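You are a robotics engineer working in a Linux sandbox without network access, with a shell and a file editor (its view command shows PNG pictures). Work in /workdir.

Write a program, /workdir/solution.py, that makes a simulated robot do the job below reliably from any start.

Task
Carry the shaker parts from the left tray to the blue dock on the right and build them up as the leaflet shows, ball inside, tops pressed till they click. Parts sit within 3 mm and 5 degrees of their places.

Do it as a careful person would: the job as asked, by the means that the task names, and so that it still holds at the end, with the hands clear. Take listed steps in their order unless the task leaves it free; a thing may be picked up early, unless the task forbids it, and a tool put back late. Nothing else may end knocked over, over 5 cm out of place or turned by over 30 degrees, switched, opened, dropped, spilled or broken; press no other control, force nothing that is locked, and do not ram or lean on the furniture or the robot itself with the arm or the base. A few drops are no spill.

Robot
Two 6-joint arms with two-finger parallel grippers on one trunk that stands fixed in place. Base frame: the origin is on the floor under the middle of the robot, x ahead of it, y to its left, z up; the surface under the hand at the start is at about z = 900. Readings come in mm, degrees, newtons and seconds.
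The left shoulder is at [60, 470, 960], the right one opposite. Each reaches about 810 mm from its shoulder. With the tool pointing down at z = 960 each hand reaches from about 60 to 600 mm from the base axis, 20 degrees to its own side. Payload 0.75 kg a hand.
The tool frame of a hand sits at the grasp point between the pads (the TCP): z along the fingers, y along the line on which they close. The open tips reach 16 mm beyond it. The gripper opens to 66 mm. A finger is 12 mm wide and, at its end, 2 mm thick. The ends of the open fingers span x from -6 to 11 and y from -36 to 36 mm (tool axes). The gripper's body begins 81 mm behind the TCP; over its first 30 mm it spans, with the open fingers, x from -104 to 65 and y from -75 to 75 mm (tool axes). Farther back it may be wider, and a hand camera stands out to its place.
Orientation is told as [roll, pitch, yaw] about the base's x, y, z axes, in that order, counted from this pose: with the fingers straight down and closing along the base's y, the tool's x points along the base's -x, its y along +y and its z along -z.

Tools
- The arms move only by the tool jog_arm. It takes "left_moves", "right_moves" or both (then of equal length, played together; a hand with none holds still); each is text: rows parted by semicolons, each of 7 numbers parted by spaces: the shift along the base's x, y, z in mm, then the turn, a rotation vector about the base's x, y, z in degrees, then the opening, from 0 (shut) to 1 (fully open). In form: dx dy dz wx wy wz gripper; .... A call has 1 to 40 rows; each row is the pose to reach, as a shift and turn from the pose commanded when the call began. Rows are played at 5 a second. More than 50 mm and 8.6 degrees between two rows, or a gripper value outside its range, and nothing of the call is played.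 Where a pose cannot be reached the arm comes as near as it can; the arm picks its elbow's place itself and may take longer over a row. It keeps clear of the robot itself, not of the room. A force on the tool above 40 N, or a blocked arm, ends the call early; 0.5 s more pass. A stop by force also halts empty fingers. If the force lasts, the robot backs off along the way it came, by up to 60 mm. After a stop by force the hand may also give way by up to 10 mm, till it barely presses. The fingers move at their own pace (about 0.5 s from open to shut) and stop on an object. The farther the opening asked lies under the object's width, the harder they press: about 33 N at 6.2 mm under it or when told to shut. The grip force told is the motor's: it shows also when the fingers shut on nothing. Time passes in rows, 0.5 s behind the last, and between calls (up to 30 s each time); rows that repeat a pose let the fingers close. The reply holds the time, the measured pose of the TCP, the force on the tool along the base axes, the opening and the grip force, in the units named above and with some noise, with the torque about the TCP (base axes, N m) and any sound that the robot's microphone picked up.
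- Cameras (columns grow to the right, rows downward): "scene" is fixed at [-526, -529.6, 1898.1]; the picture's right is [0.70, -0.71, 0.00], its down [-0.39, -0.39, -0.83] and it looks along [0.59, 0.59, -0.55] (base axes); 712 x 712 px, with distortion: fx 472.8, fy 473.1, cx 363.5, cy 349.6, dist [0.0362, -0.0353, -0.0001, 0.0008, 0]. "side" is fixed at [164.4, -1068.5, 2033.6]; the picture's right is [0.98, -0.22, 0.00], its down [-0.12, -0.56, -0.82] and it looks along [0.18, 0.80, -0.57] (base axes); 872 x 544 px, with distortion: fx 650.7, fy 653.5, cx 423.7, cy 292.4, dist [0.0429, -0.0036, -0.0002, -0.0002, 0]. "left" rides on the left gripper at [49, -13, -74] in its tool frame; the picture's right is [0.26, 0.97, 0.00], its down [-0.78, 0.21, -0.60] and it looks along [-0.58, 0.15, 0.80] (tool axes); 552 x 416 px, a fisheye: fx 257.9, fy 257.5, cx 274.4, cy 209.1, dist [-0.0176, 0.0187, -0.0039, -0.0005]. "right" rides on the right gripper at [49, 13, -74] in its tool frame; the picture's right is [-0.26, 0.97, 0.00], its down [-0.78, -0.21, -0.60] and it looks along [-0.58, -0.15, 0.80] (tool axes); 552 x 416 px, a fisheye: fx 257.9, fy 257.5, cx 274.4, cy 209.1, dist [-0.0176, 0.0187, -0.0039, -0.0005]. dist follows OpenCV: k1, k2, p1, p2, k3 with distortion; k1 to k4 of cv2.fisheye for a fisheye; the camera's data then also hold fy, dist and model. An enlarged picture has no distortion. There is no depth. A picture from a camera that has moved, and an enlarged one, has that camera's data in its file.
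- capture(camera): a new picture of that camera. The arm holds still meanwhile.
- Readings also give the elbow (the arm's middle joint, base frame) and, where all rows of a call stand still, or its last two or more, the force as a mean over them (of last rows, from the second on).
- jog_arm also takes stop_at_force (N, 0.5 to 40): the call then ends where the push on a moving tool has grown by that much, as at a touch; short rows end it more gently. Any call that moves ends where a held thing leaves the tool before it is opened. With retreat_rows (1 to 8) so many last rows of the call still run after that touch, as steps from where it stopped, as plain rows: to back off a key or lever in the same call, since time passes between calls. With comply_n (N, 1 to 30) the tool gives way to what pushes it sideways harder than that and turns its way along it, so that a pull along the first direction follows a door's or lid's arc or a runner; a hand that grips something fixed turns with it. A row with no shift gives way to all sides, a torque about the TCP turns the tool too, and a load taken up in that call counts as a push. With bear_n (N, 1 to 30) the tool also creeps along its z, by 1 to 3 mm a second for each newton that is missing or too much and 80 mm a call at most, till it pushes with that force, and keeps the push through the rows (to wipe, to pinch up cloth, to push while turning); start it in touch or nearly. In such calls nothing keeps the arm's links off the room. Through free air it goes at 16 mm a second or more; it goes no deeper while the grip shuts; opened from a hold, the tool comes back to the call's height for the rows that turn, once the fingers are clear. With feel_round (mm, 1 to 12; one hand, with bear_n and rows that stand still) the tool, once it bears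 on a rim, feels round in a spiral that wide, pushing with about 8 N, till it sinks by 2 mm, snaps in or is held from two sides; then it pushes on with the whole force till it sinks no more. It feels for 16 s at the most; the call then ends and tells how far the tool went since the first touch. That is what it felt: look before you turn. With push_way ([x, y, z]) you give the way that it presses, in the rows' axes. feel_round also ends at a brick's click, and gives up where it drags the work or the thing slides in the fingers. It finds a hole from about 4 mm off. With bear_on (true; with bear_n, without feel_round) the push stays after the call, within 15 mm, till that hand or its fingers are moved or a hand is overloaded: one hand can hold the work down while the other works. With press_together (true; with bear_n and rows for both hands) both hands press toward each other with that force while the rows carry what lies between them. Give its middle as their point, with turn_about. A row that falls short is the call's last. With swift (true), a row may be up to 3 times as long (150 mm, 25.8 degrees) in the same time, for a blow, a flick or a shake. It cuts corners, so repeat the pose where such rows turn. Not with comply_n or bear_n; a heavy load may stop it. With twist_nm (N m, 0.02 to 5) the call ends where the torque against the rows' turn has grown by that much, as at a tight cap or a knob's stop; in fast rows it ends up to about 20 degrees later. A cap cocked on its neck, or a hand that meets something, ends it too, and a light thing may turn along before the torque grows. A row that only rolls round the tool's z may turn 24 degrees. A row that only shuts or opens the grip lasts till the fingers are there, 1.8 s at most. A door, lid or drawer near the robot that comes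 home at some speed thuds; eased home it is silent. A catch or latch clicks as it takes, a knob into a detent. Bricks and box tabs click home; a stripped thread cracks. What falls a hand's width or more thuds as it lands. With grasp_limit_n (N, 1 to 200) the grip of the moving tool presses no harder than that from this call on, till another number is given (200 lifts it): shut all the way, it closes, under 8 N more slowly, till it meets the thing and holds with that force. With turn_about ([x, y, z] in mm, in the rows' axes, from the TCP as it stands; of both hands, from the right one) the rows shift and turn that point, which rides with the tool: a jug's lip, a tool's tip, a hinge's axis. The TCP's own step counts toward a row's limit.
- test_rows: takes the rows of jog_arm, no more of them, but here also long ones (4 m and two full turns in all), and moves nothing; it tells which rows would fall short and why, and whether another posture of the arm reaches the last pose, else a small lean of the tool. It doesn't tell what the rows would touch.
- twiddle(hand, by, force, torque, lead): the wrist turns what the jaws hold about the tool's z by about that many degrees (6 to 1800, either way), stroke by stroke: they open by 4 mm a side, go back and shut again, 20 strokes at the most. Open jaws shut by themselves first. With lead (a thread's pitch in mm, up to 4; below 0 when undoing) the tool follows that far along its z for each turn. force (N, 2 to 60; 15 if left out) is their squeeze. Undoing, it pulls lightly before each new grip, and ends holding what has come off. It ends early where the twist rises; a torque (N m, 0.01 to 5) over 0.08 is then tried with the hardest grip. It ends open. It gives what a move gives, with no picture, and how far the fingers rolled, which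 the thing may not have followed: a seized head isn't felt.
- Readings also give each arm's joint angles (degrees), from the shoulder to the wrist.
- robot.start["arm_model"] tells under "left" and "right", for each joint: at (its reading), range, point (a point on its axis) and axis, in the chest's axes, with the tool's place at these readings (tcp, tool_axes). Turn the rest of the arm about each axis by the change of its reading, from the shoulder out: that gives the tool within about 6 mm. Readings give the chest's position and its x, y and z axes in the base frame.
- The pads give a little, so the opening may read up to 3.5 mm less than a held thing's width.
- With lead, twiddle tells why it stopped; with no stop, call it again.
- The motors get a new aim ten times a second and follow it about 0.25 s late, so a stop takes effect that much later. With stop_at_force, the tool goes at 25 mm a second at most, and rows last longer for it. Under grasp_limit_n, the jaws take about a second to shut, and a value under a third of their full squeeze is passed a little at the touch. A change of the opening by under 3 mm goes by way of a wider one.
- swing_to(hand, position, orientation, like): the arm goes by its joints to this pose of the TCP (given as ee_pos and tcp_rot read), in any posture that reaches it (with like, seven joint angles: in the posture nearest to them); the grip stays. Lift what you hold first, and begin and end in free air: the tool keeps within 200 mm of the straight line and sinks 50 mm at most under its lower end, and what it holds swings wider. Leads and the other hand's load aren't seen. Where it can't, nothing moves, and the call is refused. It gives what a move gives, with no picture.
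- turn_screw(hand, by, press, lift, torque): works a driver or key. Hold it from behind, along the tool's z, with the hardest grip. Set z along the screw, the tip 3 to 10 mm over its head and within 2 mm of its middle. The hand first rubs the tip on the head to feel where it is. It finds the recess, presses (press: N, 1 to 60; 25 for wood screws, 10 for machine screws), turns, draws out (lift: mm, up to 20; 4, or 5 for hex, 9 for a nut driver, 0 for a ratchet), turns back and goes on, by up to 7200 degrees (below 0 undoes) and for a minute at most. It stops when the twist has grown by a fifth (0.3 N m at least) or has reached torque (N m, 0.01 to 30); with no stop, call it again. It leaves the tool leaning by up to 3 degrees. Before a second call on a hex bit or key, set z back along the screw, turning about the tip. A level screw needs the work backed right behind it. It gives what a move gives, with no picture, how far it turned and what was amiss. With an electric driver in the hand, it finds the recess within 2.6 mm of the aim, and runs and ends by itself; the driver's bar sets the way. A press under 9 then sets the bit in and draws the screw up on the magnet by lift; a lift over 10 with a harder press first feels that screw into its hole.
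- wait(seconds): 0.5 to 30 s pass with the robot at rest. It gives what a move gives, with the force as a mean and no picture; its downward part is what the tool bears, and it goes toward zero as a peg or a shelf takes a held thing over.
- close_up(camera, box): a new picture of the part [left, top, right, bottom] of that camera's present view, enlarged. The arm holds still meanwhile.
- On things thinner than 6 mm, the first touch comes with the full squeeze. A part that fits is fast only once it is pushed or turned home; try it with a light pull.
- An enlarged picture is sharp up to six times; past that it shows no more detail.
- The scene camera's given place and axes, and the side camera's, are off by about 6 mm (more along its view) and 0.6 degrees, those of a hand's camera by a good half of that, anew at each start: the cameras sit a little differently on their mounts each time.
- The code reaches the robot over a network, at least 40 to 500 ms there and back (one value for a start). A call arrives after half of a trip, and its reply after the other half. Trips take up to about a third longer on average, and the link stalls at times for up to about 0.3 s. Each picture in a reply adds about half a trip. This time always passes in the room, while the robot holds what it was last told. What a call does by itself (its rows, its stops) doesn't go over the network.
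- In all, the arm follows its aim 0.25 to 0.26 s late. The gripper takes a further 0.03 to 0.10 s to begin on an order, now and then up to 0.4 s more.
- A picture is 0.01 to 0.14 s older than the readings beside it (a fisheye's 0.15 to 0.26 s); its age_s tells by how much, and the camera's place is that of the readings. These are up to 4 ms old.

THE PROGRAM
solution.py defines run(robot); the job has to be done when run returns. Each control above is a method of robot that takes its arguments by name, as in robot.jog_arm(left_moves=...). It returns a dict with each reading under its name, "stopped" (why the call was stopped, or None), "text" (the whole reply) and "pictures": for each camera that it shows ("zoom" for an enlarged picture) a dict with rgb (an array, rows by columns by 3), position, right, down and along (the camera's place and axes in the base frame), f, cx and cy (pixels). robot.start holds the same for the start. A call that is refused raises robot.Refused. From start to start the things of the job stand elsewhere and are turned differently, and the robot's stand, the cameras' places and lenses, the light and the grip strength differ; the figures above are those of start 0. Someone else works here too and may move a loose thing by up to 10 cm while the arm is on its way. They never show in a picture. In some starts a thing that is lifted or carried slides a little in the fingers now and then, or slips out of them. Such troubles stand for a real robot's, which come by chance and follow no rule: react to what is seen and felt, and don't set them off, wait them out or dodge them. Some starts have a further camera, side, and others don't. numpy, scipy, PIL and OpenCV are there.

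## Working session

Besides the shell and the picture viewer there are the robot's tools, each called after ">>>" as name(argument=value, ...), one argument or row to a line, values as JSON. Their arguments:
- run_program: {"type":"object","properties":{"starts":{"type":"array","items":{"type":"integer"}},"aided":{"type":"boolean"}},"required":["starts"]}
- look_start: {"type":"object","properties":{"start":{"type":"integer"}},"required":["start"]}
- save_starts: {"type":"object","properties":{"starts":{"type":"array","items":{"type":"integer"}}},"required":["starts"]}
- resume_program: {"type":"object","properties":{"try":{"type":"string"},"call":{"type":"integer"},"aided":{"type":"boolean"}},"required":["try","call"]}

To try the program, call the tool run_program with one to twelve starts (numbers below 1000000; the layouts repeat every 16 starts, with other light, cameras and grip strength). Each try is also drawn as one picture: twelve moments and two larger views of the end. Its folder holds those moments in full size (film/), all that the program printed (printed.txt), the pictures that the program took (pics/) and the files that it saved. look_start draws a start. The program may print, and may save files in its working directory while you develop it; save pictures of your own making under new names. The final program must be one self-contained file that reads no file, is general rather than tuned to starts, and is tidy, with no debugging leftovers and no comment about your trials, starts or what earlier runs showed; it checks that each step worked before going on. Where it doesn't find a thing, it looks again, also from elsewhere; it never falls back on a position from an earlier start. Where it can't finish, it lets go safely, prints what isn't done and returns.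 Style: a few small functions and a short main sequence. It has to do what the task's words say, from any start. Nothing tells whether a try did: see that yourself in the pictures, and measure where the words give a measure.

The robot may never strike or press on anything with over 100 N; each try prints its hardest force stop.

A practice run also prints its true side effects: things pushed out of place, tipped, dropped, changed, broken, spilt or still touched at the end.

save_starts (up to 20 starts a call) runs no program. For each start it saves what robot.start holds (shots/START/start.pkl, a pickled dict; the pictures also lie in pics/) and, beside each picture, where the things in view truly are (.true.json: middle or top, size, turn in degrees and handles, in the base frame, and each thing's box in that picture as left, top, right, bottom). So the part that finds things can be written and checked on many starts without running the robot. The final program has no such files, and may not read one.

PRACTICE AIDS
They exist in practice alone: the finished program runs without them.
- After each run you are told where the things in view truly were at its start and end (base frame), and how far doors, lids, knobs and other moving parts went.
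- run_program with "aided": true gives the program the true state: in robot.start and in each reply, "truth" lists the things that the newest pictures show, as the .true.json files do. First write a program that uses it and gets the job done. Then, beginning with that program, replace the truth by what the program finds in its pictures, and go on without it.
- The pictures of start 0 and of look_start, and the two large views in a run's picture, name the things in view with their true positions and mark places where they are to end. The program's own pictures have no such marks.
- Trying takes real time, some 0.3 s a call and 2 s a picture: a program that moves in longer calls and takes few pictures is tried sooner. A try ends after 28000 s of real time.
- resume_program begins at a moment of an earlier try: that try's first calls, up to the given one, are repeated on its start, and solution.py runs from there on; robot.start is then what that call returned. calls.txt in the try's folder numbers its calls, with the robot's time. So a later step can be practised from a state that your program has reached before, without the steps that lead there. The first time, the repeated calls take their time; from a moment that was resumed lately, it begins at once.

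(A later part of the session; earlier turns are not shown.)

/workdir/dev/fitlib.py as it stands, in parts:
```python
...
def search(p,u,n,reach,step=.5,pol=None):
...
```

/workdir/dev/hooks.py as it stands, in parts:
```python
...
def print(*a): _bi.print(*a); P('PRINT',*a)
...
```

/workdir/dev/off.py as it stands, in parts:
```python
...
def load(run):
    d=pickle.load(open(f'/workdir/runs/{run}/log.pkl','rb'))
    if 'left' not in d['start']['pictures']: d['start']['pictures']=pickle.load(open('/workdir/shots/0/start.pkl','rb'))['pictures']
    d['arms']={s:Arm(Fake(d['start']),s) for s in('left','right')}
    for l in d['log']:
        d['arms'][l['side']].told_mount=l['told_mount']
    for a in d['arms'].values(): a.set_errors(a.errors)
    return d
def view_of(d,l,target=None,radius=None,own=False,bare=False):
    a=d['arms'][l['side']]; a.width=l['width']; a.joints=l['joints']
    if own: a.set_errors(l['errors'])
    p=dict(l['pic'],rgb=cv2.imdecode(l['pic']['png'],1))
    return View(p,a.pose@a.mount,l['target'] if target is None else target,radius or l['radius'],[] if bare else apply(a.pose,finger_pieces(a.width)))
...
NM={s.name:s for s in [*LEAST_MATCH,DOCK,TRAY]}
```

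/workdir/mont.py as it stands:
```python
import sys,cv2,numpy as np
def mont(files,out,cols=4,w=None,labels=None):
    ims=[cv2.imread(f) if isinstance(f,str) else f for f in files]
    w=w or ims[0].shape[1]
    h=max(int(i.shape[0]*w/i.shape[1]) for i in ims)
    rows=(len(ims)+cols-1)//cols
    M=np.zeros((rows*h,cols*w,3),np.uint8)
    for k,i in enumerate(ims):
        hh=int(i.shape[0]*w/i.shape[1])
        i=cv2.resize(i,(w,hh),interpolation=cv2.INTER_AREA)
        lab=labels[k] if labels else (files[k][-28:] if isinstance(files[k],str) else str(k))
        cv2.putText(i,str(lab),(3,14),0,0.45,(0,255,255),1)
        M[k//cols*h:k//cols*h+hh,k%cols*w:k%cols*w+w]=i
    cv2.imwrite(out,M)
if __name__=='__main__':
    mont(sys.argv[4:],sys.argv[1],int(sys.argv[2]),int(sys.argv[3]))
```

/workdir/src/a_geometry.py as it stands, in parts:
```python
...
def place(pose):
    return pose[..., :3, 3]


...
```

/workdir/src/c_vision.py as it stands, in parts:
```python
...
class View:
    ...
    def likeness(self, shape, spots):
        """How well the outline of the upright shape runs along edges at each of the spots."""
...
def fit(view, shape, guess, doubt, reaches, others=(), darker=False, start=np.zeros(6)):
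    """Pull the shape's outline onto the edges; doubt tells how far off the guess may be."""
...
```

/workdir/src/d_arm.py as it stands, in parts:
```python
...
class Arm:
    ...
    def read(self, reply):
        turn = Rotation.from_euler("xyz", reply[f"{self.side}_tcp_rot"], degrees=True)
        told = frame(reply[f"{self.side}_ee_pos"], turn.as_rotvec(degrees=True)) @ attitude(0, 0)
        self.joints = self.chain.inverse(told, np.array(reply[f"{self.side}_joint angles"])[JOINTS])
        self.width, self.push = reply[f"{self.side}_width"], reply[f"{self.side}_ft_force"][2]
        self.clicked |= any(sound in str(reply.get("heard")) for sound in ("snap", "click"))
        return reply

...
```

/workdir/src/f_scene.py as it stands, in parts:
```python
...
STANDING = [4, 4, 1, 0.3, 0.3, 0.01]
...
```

View /workdir/runs/018_start3/film.png

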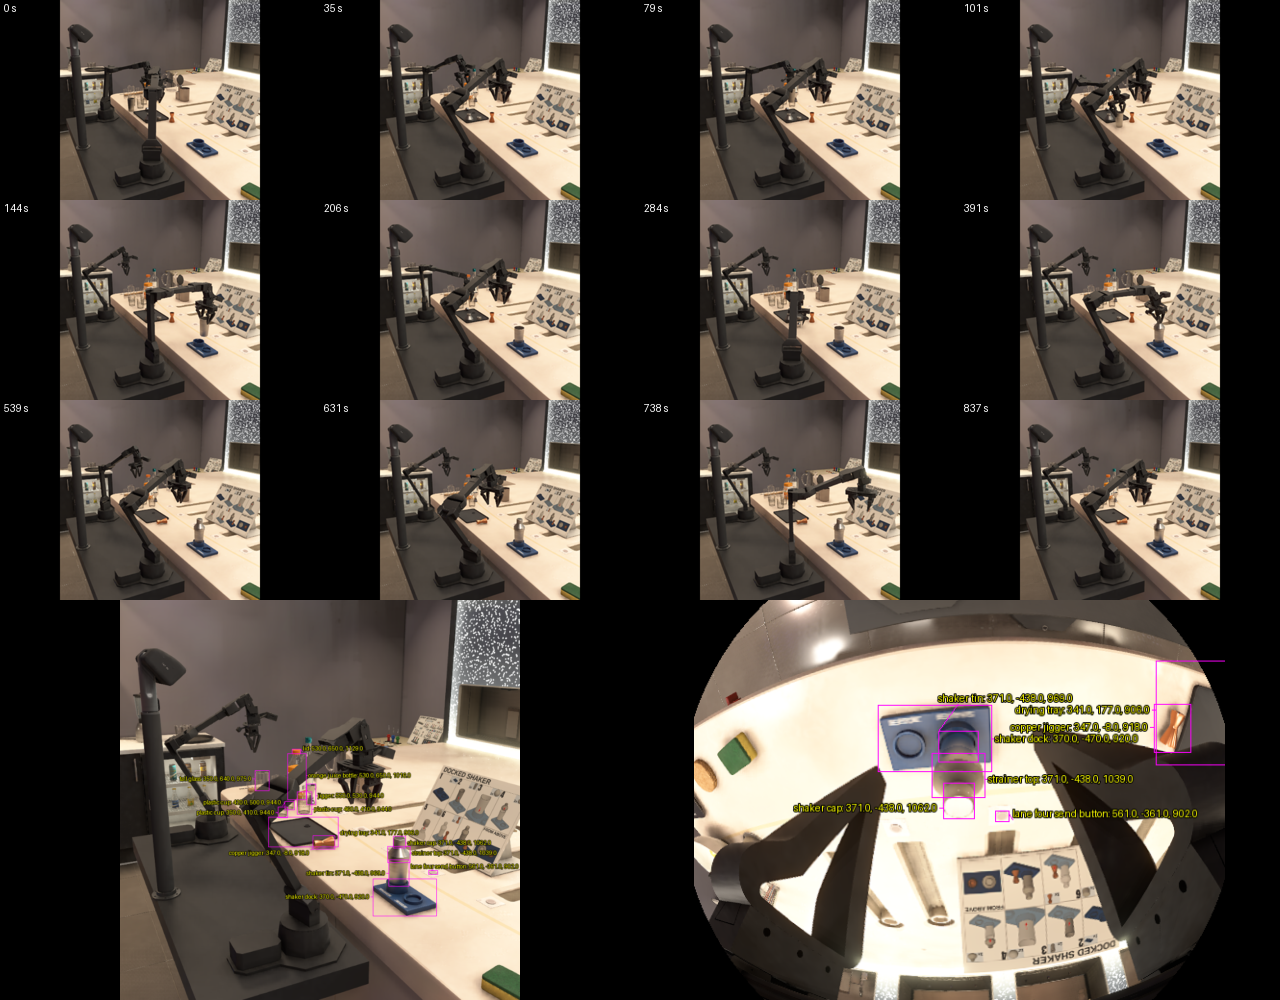

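```bash
cd /workdir && python - <<'E'
import pickle,numpy as np
np.set_printoptions(precision=1,suppress=True,linewidth=200)
d=pickle.load(open('runs/018_start3/log.pkl','rb'))
T={int(l.split()[0]):l.split()[1] for l in open('runs/018_start3/calls.txt') if l[0].isdigit()}
for p in d['plays']:
    if 101<=p['call']<=123 or 423<=p['call']<=432: print(p['call'],T[p['call']],p['side'],p['pose'][:3,3],p['push'],p['width'],p['stack'][:3])
E
for s in 0 1 2; do grep -v "scan/" runs/018_start$s/out.txt | grep -B3 -A6 "Mishap" | cut -c1-200; tail -1 runs/018_start$s/out.txt; done
```

```text
102 131.9 right [308.9 -49.6 993.9] 8.4 53.7 ['grip', 'pick', 'fetch']
103 133.7 right [ 308.7  -50.6 1021.2] -4.7 53.7 ['move', 'pick', 'fetch']
106 136.6 right [ 309.9  -48.3 1071.7] -6.4 53.7 ['move', 'travel', 'bring_over']
107 140.4 right [ 410.2 -438.9 1074.7] -4.2 53.7 ['move', 'travel', 'bring_over']
108 141.6 right [ 410.4 -437.8 1061.2] 2.1 53.7 ['move', 'travel', 'bring_over']
113 146.1 right [ 374.3 -438.5 1051.3] 1.3 53.7 ['move', 'lower', 'put_on']
116 148.7 right [ 373.5 -438.6 1045.9] 2.0 53.7 ['move', 'settle', 'lower']
117 149.5 right [ 373.8 -438.8 1044.2] 0.6 53.7 ['nudge', 'land', 'lower']
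118 150.8 right [ 374.5 -439.4 1041. ] 2.4 46.1 ['nudge', 'land', 'lower']
119 151.5 right [ 374.4 -439.6 1040.4] 0.9 46.1 ['nudge', 'land', 'lower']
120 153.3 right [ 375.  -438.7 1141.3] -4.8 46.1 ['move', 'park', 'let_go']
121 155.3 right [ 249.2 -430.7 1198.2] 2.3 46.1 ['move', 'travel', 'park']
122 157.7 left [ 265.8  228.8 1220.3] -8.0 66.0 ['move', 'travel', 'approach']
424 520.9 right [431.3 -10.2 974.2] 0.2 30.5 ['grip', 'pick', 'fetch']
425 522.7 right [ 430.6  -11.5 1000.2] -4.0 30.5 ['move', 'pick', 'fetch']
428 527.0 right [ 417.9  -27.1 1096.7] 3.5 20.7 ['move', 'travel', 'bring_over']
429 529.6 right [ 407.5  -40.6 1150. ] -1.4 20.7 ['move', 'park', 'let_go']
430 533.6 right [ 245.7 -429.2 1201. ] 4.5 20.7 ['move', 'travel', 'park']
431 536.0 left [ 264.8  226.3 1221.4] -8.3 66.0 ['move', 'travel', 'approach']
[331] lower (True, array([ 0.61, -0.01,  1.85]), 0.1)
[336]   #83 l set_down/fetch strainer 0.72 d [ 0.66 -0.52 -0.11 -0.06 -0.09] at [369.6 -10.5 925.6] lean 0.1 ([367.0, -19.0, 926.0], 0)
[341]   #84 r pick/fetch strainer 0.00 d [-0.01 -0.01 -0.    0.   -0.  ] at [369.6 -10.5 925.6] lean 0.1 ([460.0, 14.0, 926.0], 0)
[341] PRINT Mishap: the strainer does not show where it was expected.
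[354]   #87 r in_place/install strainer 0.07 d [ 0.39  0.82  0.05 -0.08  0.08] at [ 429.  -330.  1039.5] lean 0.6 ([460.0, 14.0, 926.0], 0)
[357]   #88 r in_place/install strainer 0.12 d [ 0.77 -0.58  0.12  0.06  0.13] at [ 429.4 -331.4 1039.6] lean 0.6 ([460.0, 14.0, 926.0], 0)
[360]   #89 r in_place/install strainer 0.06 d [ 0.6   0.01  0.02  0.02 -0.02] at [ 429.2 -330.8 1039.5] lean 0.5 ([460.0, 14.0, 926.0], 0)
[360] in_place ('strainer', False)
[365] scan ((array([369.66, -10.52, 899.89]), 0, 30), ['jigger', 'cap', 'strainer'], 3)
[371] scan ((array([463.67,  21.94, 900.24]), 45, 25), ['jigger', 'cap', 'strainer'], 3)
[707] real 1156 cpu 91 pictures 152
[83] lower (True, array([ 1.12, -1.84, -0.1 ]), 3.7)
[88]   #33 l set_down/fetch tin 0.82 d [ 0.97 -2.51  0.05 -0.01  0.  ] at [413.5  27.5 952.8] lean 0.0 ([414.0, 32.0, 953.0], 0)
[93]   #34 r pick/fetch tin 0.04 d [ 2.18  0.83  0.07 -0.01  0.02] at [415.7  28.3 952.9] lean 0.0 ([451.0, 80.0, 953.0], 0)
[93] PRINT Mishap: the tin does not show where it was expected.
[106]   #37 r in_place/install tin 0.08 d [ 0.29  0.21  0.07 -0.05  0.21] at [ 467.  -295.2  968.9] lean 0.2 ([451.0, 80.0, 953.0], 0)
[109]   #38 r in_place/install tin 0.06 d [ 0.02 -0.12 -0.    0.02 -0.03] at [ 466.5 -295.6  968.8] lean 0.0 ([451.0, 80.0, 953.0], 0)
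[112]   #39 r in_place/install tin 0.05 d [-0.19  0.24  0.06 -0.16  0.06] at [ 466.3 -295.1  968.9] lean 0.2 ([451.0, 80.0, 953.0], 0)
[112] in_place ('tin', False)
[120] scan ((array([413.49,  27.49, 900.05]), 0, 30), ['strainer', 'cap', 'ball', 'jigger', 'tin'], 2)
[125] scan ((array([449.7 ,  75.18, 900.4 ]), 45, 25), ['strainer', 'cap', 'ball', 'jigger', 'tin'], 2)
[763] real 1046 cpu 111 pictures 176
[453] lower (True, array([ 0.73, -1.25,  0.92]), 7.1)
[459]   #111 l set_down/fetch cap 0.91 d [ 0.44 -1.35  0.06 -0.   -0.04] at [314.2 -11.3 911.6] lean 0.0 ([320.0, -14.0, 911.0], 0)
[465]   #112 r pick/fetch cap 0.00 d [ 0. -0.  0.  0.  0.] at [314.2 -11.3 911.6] lean 0.0 ([263.0, -56.0, 911.0], 0)
[465] PRINT Mishap: the cap does not show where it was expected.
[479]   #115 r in_place/install cap 0.15 d [ 0.51  1.71  0.18 -0.12  0.07] at [ 364.1 -236.7 1063.5] lean 0.5 ([263.0, -56.0, 911.0], 0)
[482]   #116 r in_place/install cap 0.13 d [ 0.99 -1.27  0.19  0.02  0.1 ] at [ 364.6 -239.8 1063.5] lean 0.5 ([263.0, -56.0, 911.0], 0)
[485]   #117 r in_place/install cap 0.10 d [-0.61  1.5   0.18 -0.06 -0.06] at [ 362.9 -237.  1063.5] lean 0.4 ([263.0, -56.0, 911.0], 0)
[485] in_place ('cap', False)
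[490] scan ((array([314.24, -11.35, 900.06]), 0, 30), ['jigger', 'cap'], 2)
[495] scan ((array([256.6 , -56.37, 899.83]), 45, 25), ['jigger', 'cap'], 2)
[679] real 1144 cpu 89 pictures 156
```

```bash
cd /workdir && grep -h "TEXT\|MOVED\|HEARD" runs/018_*/out.txt | cut -c1-150 | sort | uniq -c | head -20; cat > dev/lk.py <<'E'
exec(open('/workdir/dev/off.py').read())
import time
TN={'tin':'shaker tin','ball':'chilling ball','strainer':'strainer top','cap':'shaker cap','jigger':'copper jigger','cup':'plastic cup'}
R={}
for run in sys.argv[1:]:
    d=load(run); v=None
    for l in d['log']:
        if l['stack'][0]=='look': v=view_of(d,l,own=True)
        elif 'scan' in l['stack'][:2]:
            n=l['items'][0][0]; sh=NM[n]; g=l['guess']
            ok=any(t['name']==TN[n] and norm(np.array(t['centre'][:2])-place(g)[:2])<16 for t in l['truth'])
            lk=v.likeness(sh,place(g)[None])[0]
            m=fit(v,sh,g,STANDING,(4,2.5,1.5)).match
            R.setdefault((n,ok),[]).append((lk,m,l['match']))
for k in sorted(R):
    a=np.array(R[k]); print(k,len(a),*[np.percentile(a[:,i],[0,10,50,90,100]) for i in range(3)])
E
python dev/lk.py 018_start0 018_start1 018_start2 018_start3
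```

```text
      1 [262] HEARD thud jog_arm ['play', 'grip', 'put_in_ball', 'install', 'build', 'run', 'run']
      1 [312] HEARD snap jog_arm ['play', 'nudge', 'press', 'put_on', 'install', 'build', 'run']
      1 [355] HEARD thud jog_arm ['play', 'grip', 'put_in_ball', 'install', 'build', 'run', 'run']
      1 [386] HEARD snap jog_arm ['play', 'nudge', 'press', 'put_on', 'install', 'build', 'run']
      1 [393] HEARD snap jog_arm ['play', 'nudge', 'press', 'put_on', 'install', 'build', 'run']
      1 [426] HEARD snap jog_arm ['play', 'nudge', 'press', 'put_on', 'install', 'build', 'run']
      1 [485] HEARD snap jog_arm ['play', 'nudge', 'press', 'put_on', 'install', 'build', 'run']
      1 [549] HEARD snap jog_arm ['play', 'nudge', 'press', 'put_on', 'install', 'build', 'run']
      1 [566] HEARD snap jog_arm ['play', 'nudge', 'press', 'put_on', 'install', 'build', 'run']
      1 [616] HEARD snap jog_arm ['play', 'nudge', 'press', 'put_on', 'install', 'build', 'run']
('ball', False) 22 [0.35 0.38 0.41 0.45 0.5 ] [0.2  0.28 0.42 0.54 0.61] [0.17 0.24 0.29 0.41 0.51]
('ball', True) 11 [0.59 0.6  0.68 0.76 0.77] [0.55 0.62 0.79 0.83 0.88] [0.72 0.76 0.88 0.92 0.94]
('cap', False) 49 [0.35 0.36 0.4  0.6  0.71] [0.19 0.24 0.39 0.5  0.58] [0.   0.15 0.32 0.42 0.56]
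('cap', True) 14 [0.65 0.68 0.77 0.82 0.82] [0.81 0.82 0.89 0.96 1.  ] [0.76 0.78 0.83 0.87 0.87]
('cup', False) 28 [0.35 0.36 0.41 0.52 0.55] [0.06 0.2  0.3  0.45 0.57] [0.06 0.18 0.29 0.41 0.57]
('cup', True) 11 [0.36 0.39 0.57 0.66 0.69] [0.45 0.56 0.69 0.74 0.8 ] [0.25 0.58 0.65 0.7  0.74]
('jigger', False) 23 [0.36 0.38 0.43 0.6  0.67] [0.2  0.29 0.39 0.47 0.54] [0.2  0.24 0.34 0.44 0.46]
('jigger', True) 12 [0.85 0.87 0.9  0.93 0.94] [0.77 0.79 0.84 0.91 0.91] [0.91 0.92 0.96 0.97 0.98]
('strainer', False) 12 [0.36 0.36 0.39 0.45 0.48] [0.16 0.3  0.34 0.4  0.43] [0.18 0.18 0.24 0.31 0.33]
('strainer', True) 14 [0.63 0.64 0.7  0.8  0.81] [0.77 0.79 0.82 0.85 0.88] [0.72 0.72 0.79 0.84 0.86]
('tin', False) 3 [0.36 0.36 0.37 0.54 0.58] [0.23 0.29 0.53 0.58 0.59] [0.3  0.33 0.48 0.52 0.53]
('tin', True) 10 [0.7  0.7  0.73 0.78 0.85] [0.65 0.69 0.76 0.88 0.89] [0.69 0.7  0.74 0.85 0.86]
```

```bash
cd /workdir && python - <<'E'
import re,collections,glob,numpy as np
R=collections.defaultdict(list)
for f in glob.glob('runs/018_*/out.txt'):
  for l in open(f):
    m=re.search(r'#\d+ . (\w+)/(\w+) ([a-z ]+) ([\d.]+) d',l)
    if m and m[1]!='scan': R[m[3],m[1]].append(float(m[4]))
for k in sorted(R): print(k,sorted(R[k])[:7],len(R[k]))
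E
grep -h "pick (\|lower (" runs/018_start[01]/out.txt | cut -c1-90 | paste - - | head -40
```

```text
('ball', 'check_hold') [0.68, 0.72, 0.73, 0.77, 0.79, 0.79, 0.8] 20
('ball', 'in_place') [0.87, 0.95, 1.0, 1.0] 4
('ball', 'pick') [0.74, 0.74, 0.79, 0.81, 0.82, 0.83, 0.84] 24
('ball', 'set_down') [0.95, 0.96, 0.97, 0.97] 4
('cap', 'check_hold') [0.91, 0.91, 0.92, 0.92, 0.92, 0.93, 0.93] 25
('cap', 'in_place') [0.1, 0.13, 0.15, 0.85, 0.85, 0.88, 0.88] 7
('cap', 'pick') [0.0, 0.76, 0.78, 0.78, 0.79, 0.8, 0.8] 22
('cap', 'set_down') [0.82, 0.86, 0.91] 3
('jigger', 'check_hold') [0.89, 0.89, 0.9, 0.91, 0.92, 0.93, 0.94] 22
('jigger', 'in_place') [0.04, 0.04, 0.09, 0.94, 0.96, 0.97] 6
('jigger', 'pick') [0.92, 0.93, 0.93, 0.93, 0.93, 0.94, 0.94] 21
('jigger', 'set_down') [0.94, 0.94, 0.97] 3
('jigger seat', 'bring_over') [0.95, 0.95, 0.98] 3
('shaker seat', 'bring_over') [0.97, 0.98, 0.99, 0.99] 4
('strainer', 'bring_over') [0.79, 0.84, 0.84, 0.87] 4
('strainer', 'check_hold') [0.81, 0.82, 0.83, 0.84, 0.84, 0.84, 0.84] 25
('strainer', 'in_place') [0.06, 0.07, 0.12, 0.8, 0.8, 0.81, 0.84] 7
('strainer', 'pick') [0.0, 0.66, 0.7, 0.71, 0.71, 0.71, 0.72] 22
('strainer', 'set_down') [0.69, 0.72, 0.81] 3
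('tin', 'bring_over') [0.72, 0.72, 0.81, 0.85, 0.89, 0.9, 0.9] 8
('tin', 'check_hold') [0.8, 0.8, 0.81, 0.81, 0.82, 0.83, 0.84] 30
('tin', 'in_place') [0.05, 0.06, 0.08, 0.79, 0.81, 0.83, 0.85] 7
('tin', 'pick') [0.04, 0.7, 0.7, 0.73, 0.74, 0.74, 0.74] 28
('tin', 'set_down') [0.73, 0.8, 0.82, 0.85, 0.92] 5
[56] pick ('left', 'tin', 'tilt 15 width 53.9')	[78] lower (True, array([ 1.64, -0.39, -0.36]), 7.3)
[104] pick ('right', 'tin', 'tilt 10 width 54.0')	[150] lower (True, array([-0.14, -0.06, -0.31]), 10.4)
[203] pick ('left', 'ball', 'tilt 5 width 30.5')	[226] lower (True, array([-0.  , -0.14, -2.46]), 3.0)
[253] pick ('right', 'ball', 'tilt 10 width 30.2')	[311] pick ('left', 'strainer', 'tilt 10 width 26.4')
[331] lower (True, array([ 0.61, -0.01,  1.85]), 0.1)	[392] pick ('right', 'strainer', 'tilt 25 width 26.2')
[423] lower (True, array([1.17, 0.13, 0.41]), 10.8)	[474] pick ('left', 'cap', 'tilt 10 width 32.7')
[496] lower (True, array([ 1.37, -0.54,  0.11]), 8.6)	[529] pick ('right', 'cap', 'tilt 5 width 32.7')
[563] lower (True, array([ 0.28, -0.25,  0.67]), 7.0)	[613] pick ('left', 'jigger', 'tilt 5 width 30.6')
[635] lower (True, array([ 0.66, -0.97,  0.85]), 2.2)	[664] pick ('right', 'jigger', 'tilt 15 width 30.5')
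[695] lower (True, array([ 1.13, -0.03, -0.11]), 14.0)	[61] pick ('left', 'tin', 'tilt 15 width 54.1')
[83] lower (True, array([ 1.12, -1.84, -0.1 ]), 3.7)	[152] pick ('left', 'tin', 'tilt 30 width 53.7')
[169] lower (True, array([ 0.2 , -1.65,  0.06]), 5.7)	[196] pick ('right', 'tin', 'tilt 10 width 54.2')
[241] lower (True, array([-0.01, -0.19, -0.46]), 8.1)	[291] pick ('left', 'ball', 'tilt 5 width 30.4')
[315] lower (True, array([ 2.33, -1.73, -2.79]), 9.1)	[343] pick ('right', 'ball', 'tilt 20 width 30.4')
[404] pick ('left', 'strainer', 'tilt 15 width 26.7')	[426] lower (True, array([ 0.91, -1.98,  1.19]), 1.3)
[452] pick ('right', 'strainer', 'tilt 15 width 26.3')	[481] lower (True, array([-0.03,  0.16,  0.75]), 10.3)
[530] pick ('left', 'cap', 'tilt 5 width 33.3')	[552] lower (True, array([ 0.93, -0.5 ,  0.87]), 5.5)
[580] pick ('right', 'cap', 'tilt 25 width 33.0')	[613] lower (True, array([ 0.85, -0.34,  1.32]), 10.7)
[660] pick ('left', 'jigger', 'tilt 30 width 30.2')	[687] lower (True, array([ 1.09, -2.09,  0.28]), 5.1)
[714] pick ('right', 'jigger', 'tilt 15 width 30.9')	[751] lower (True, array([ 1.07,  0.11, -0.59]), 10.6)
```

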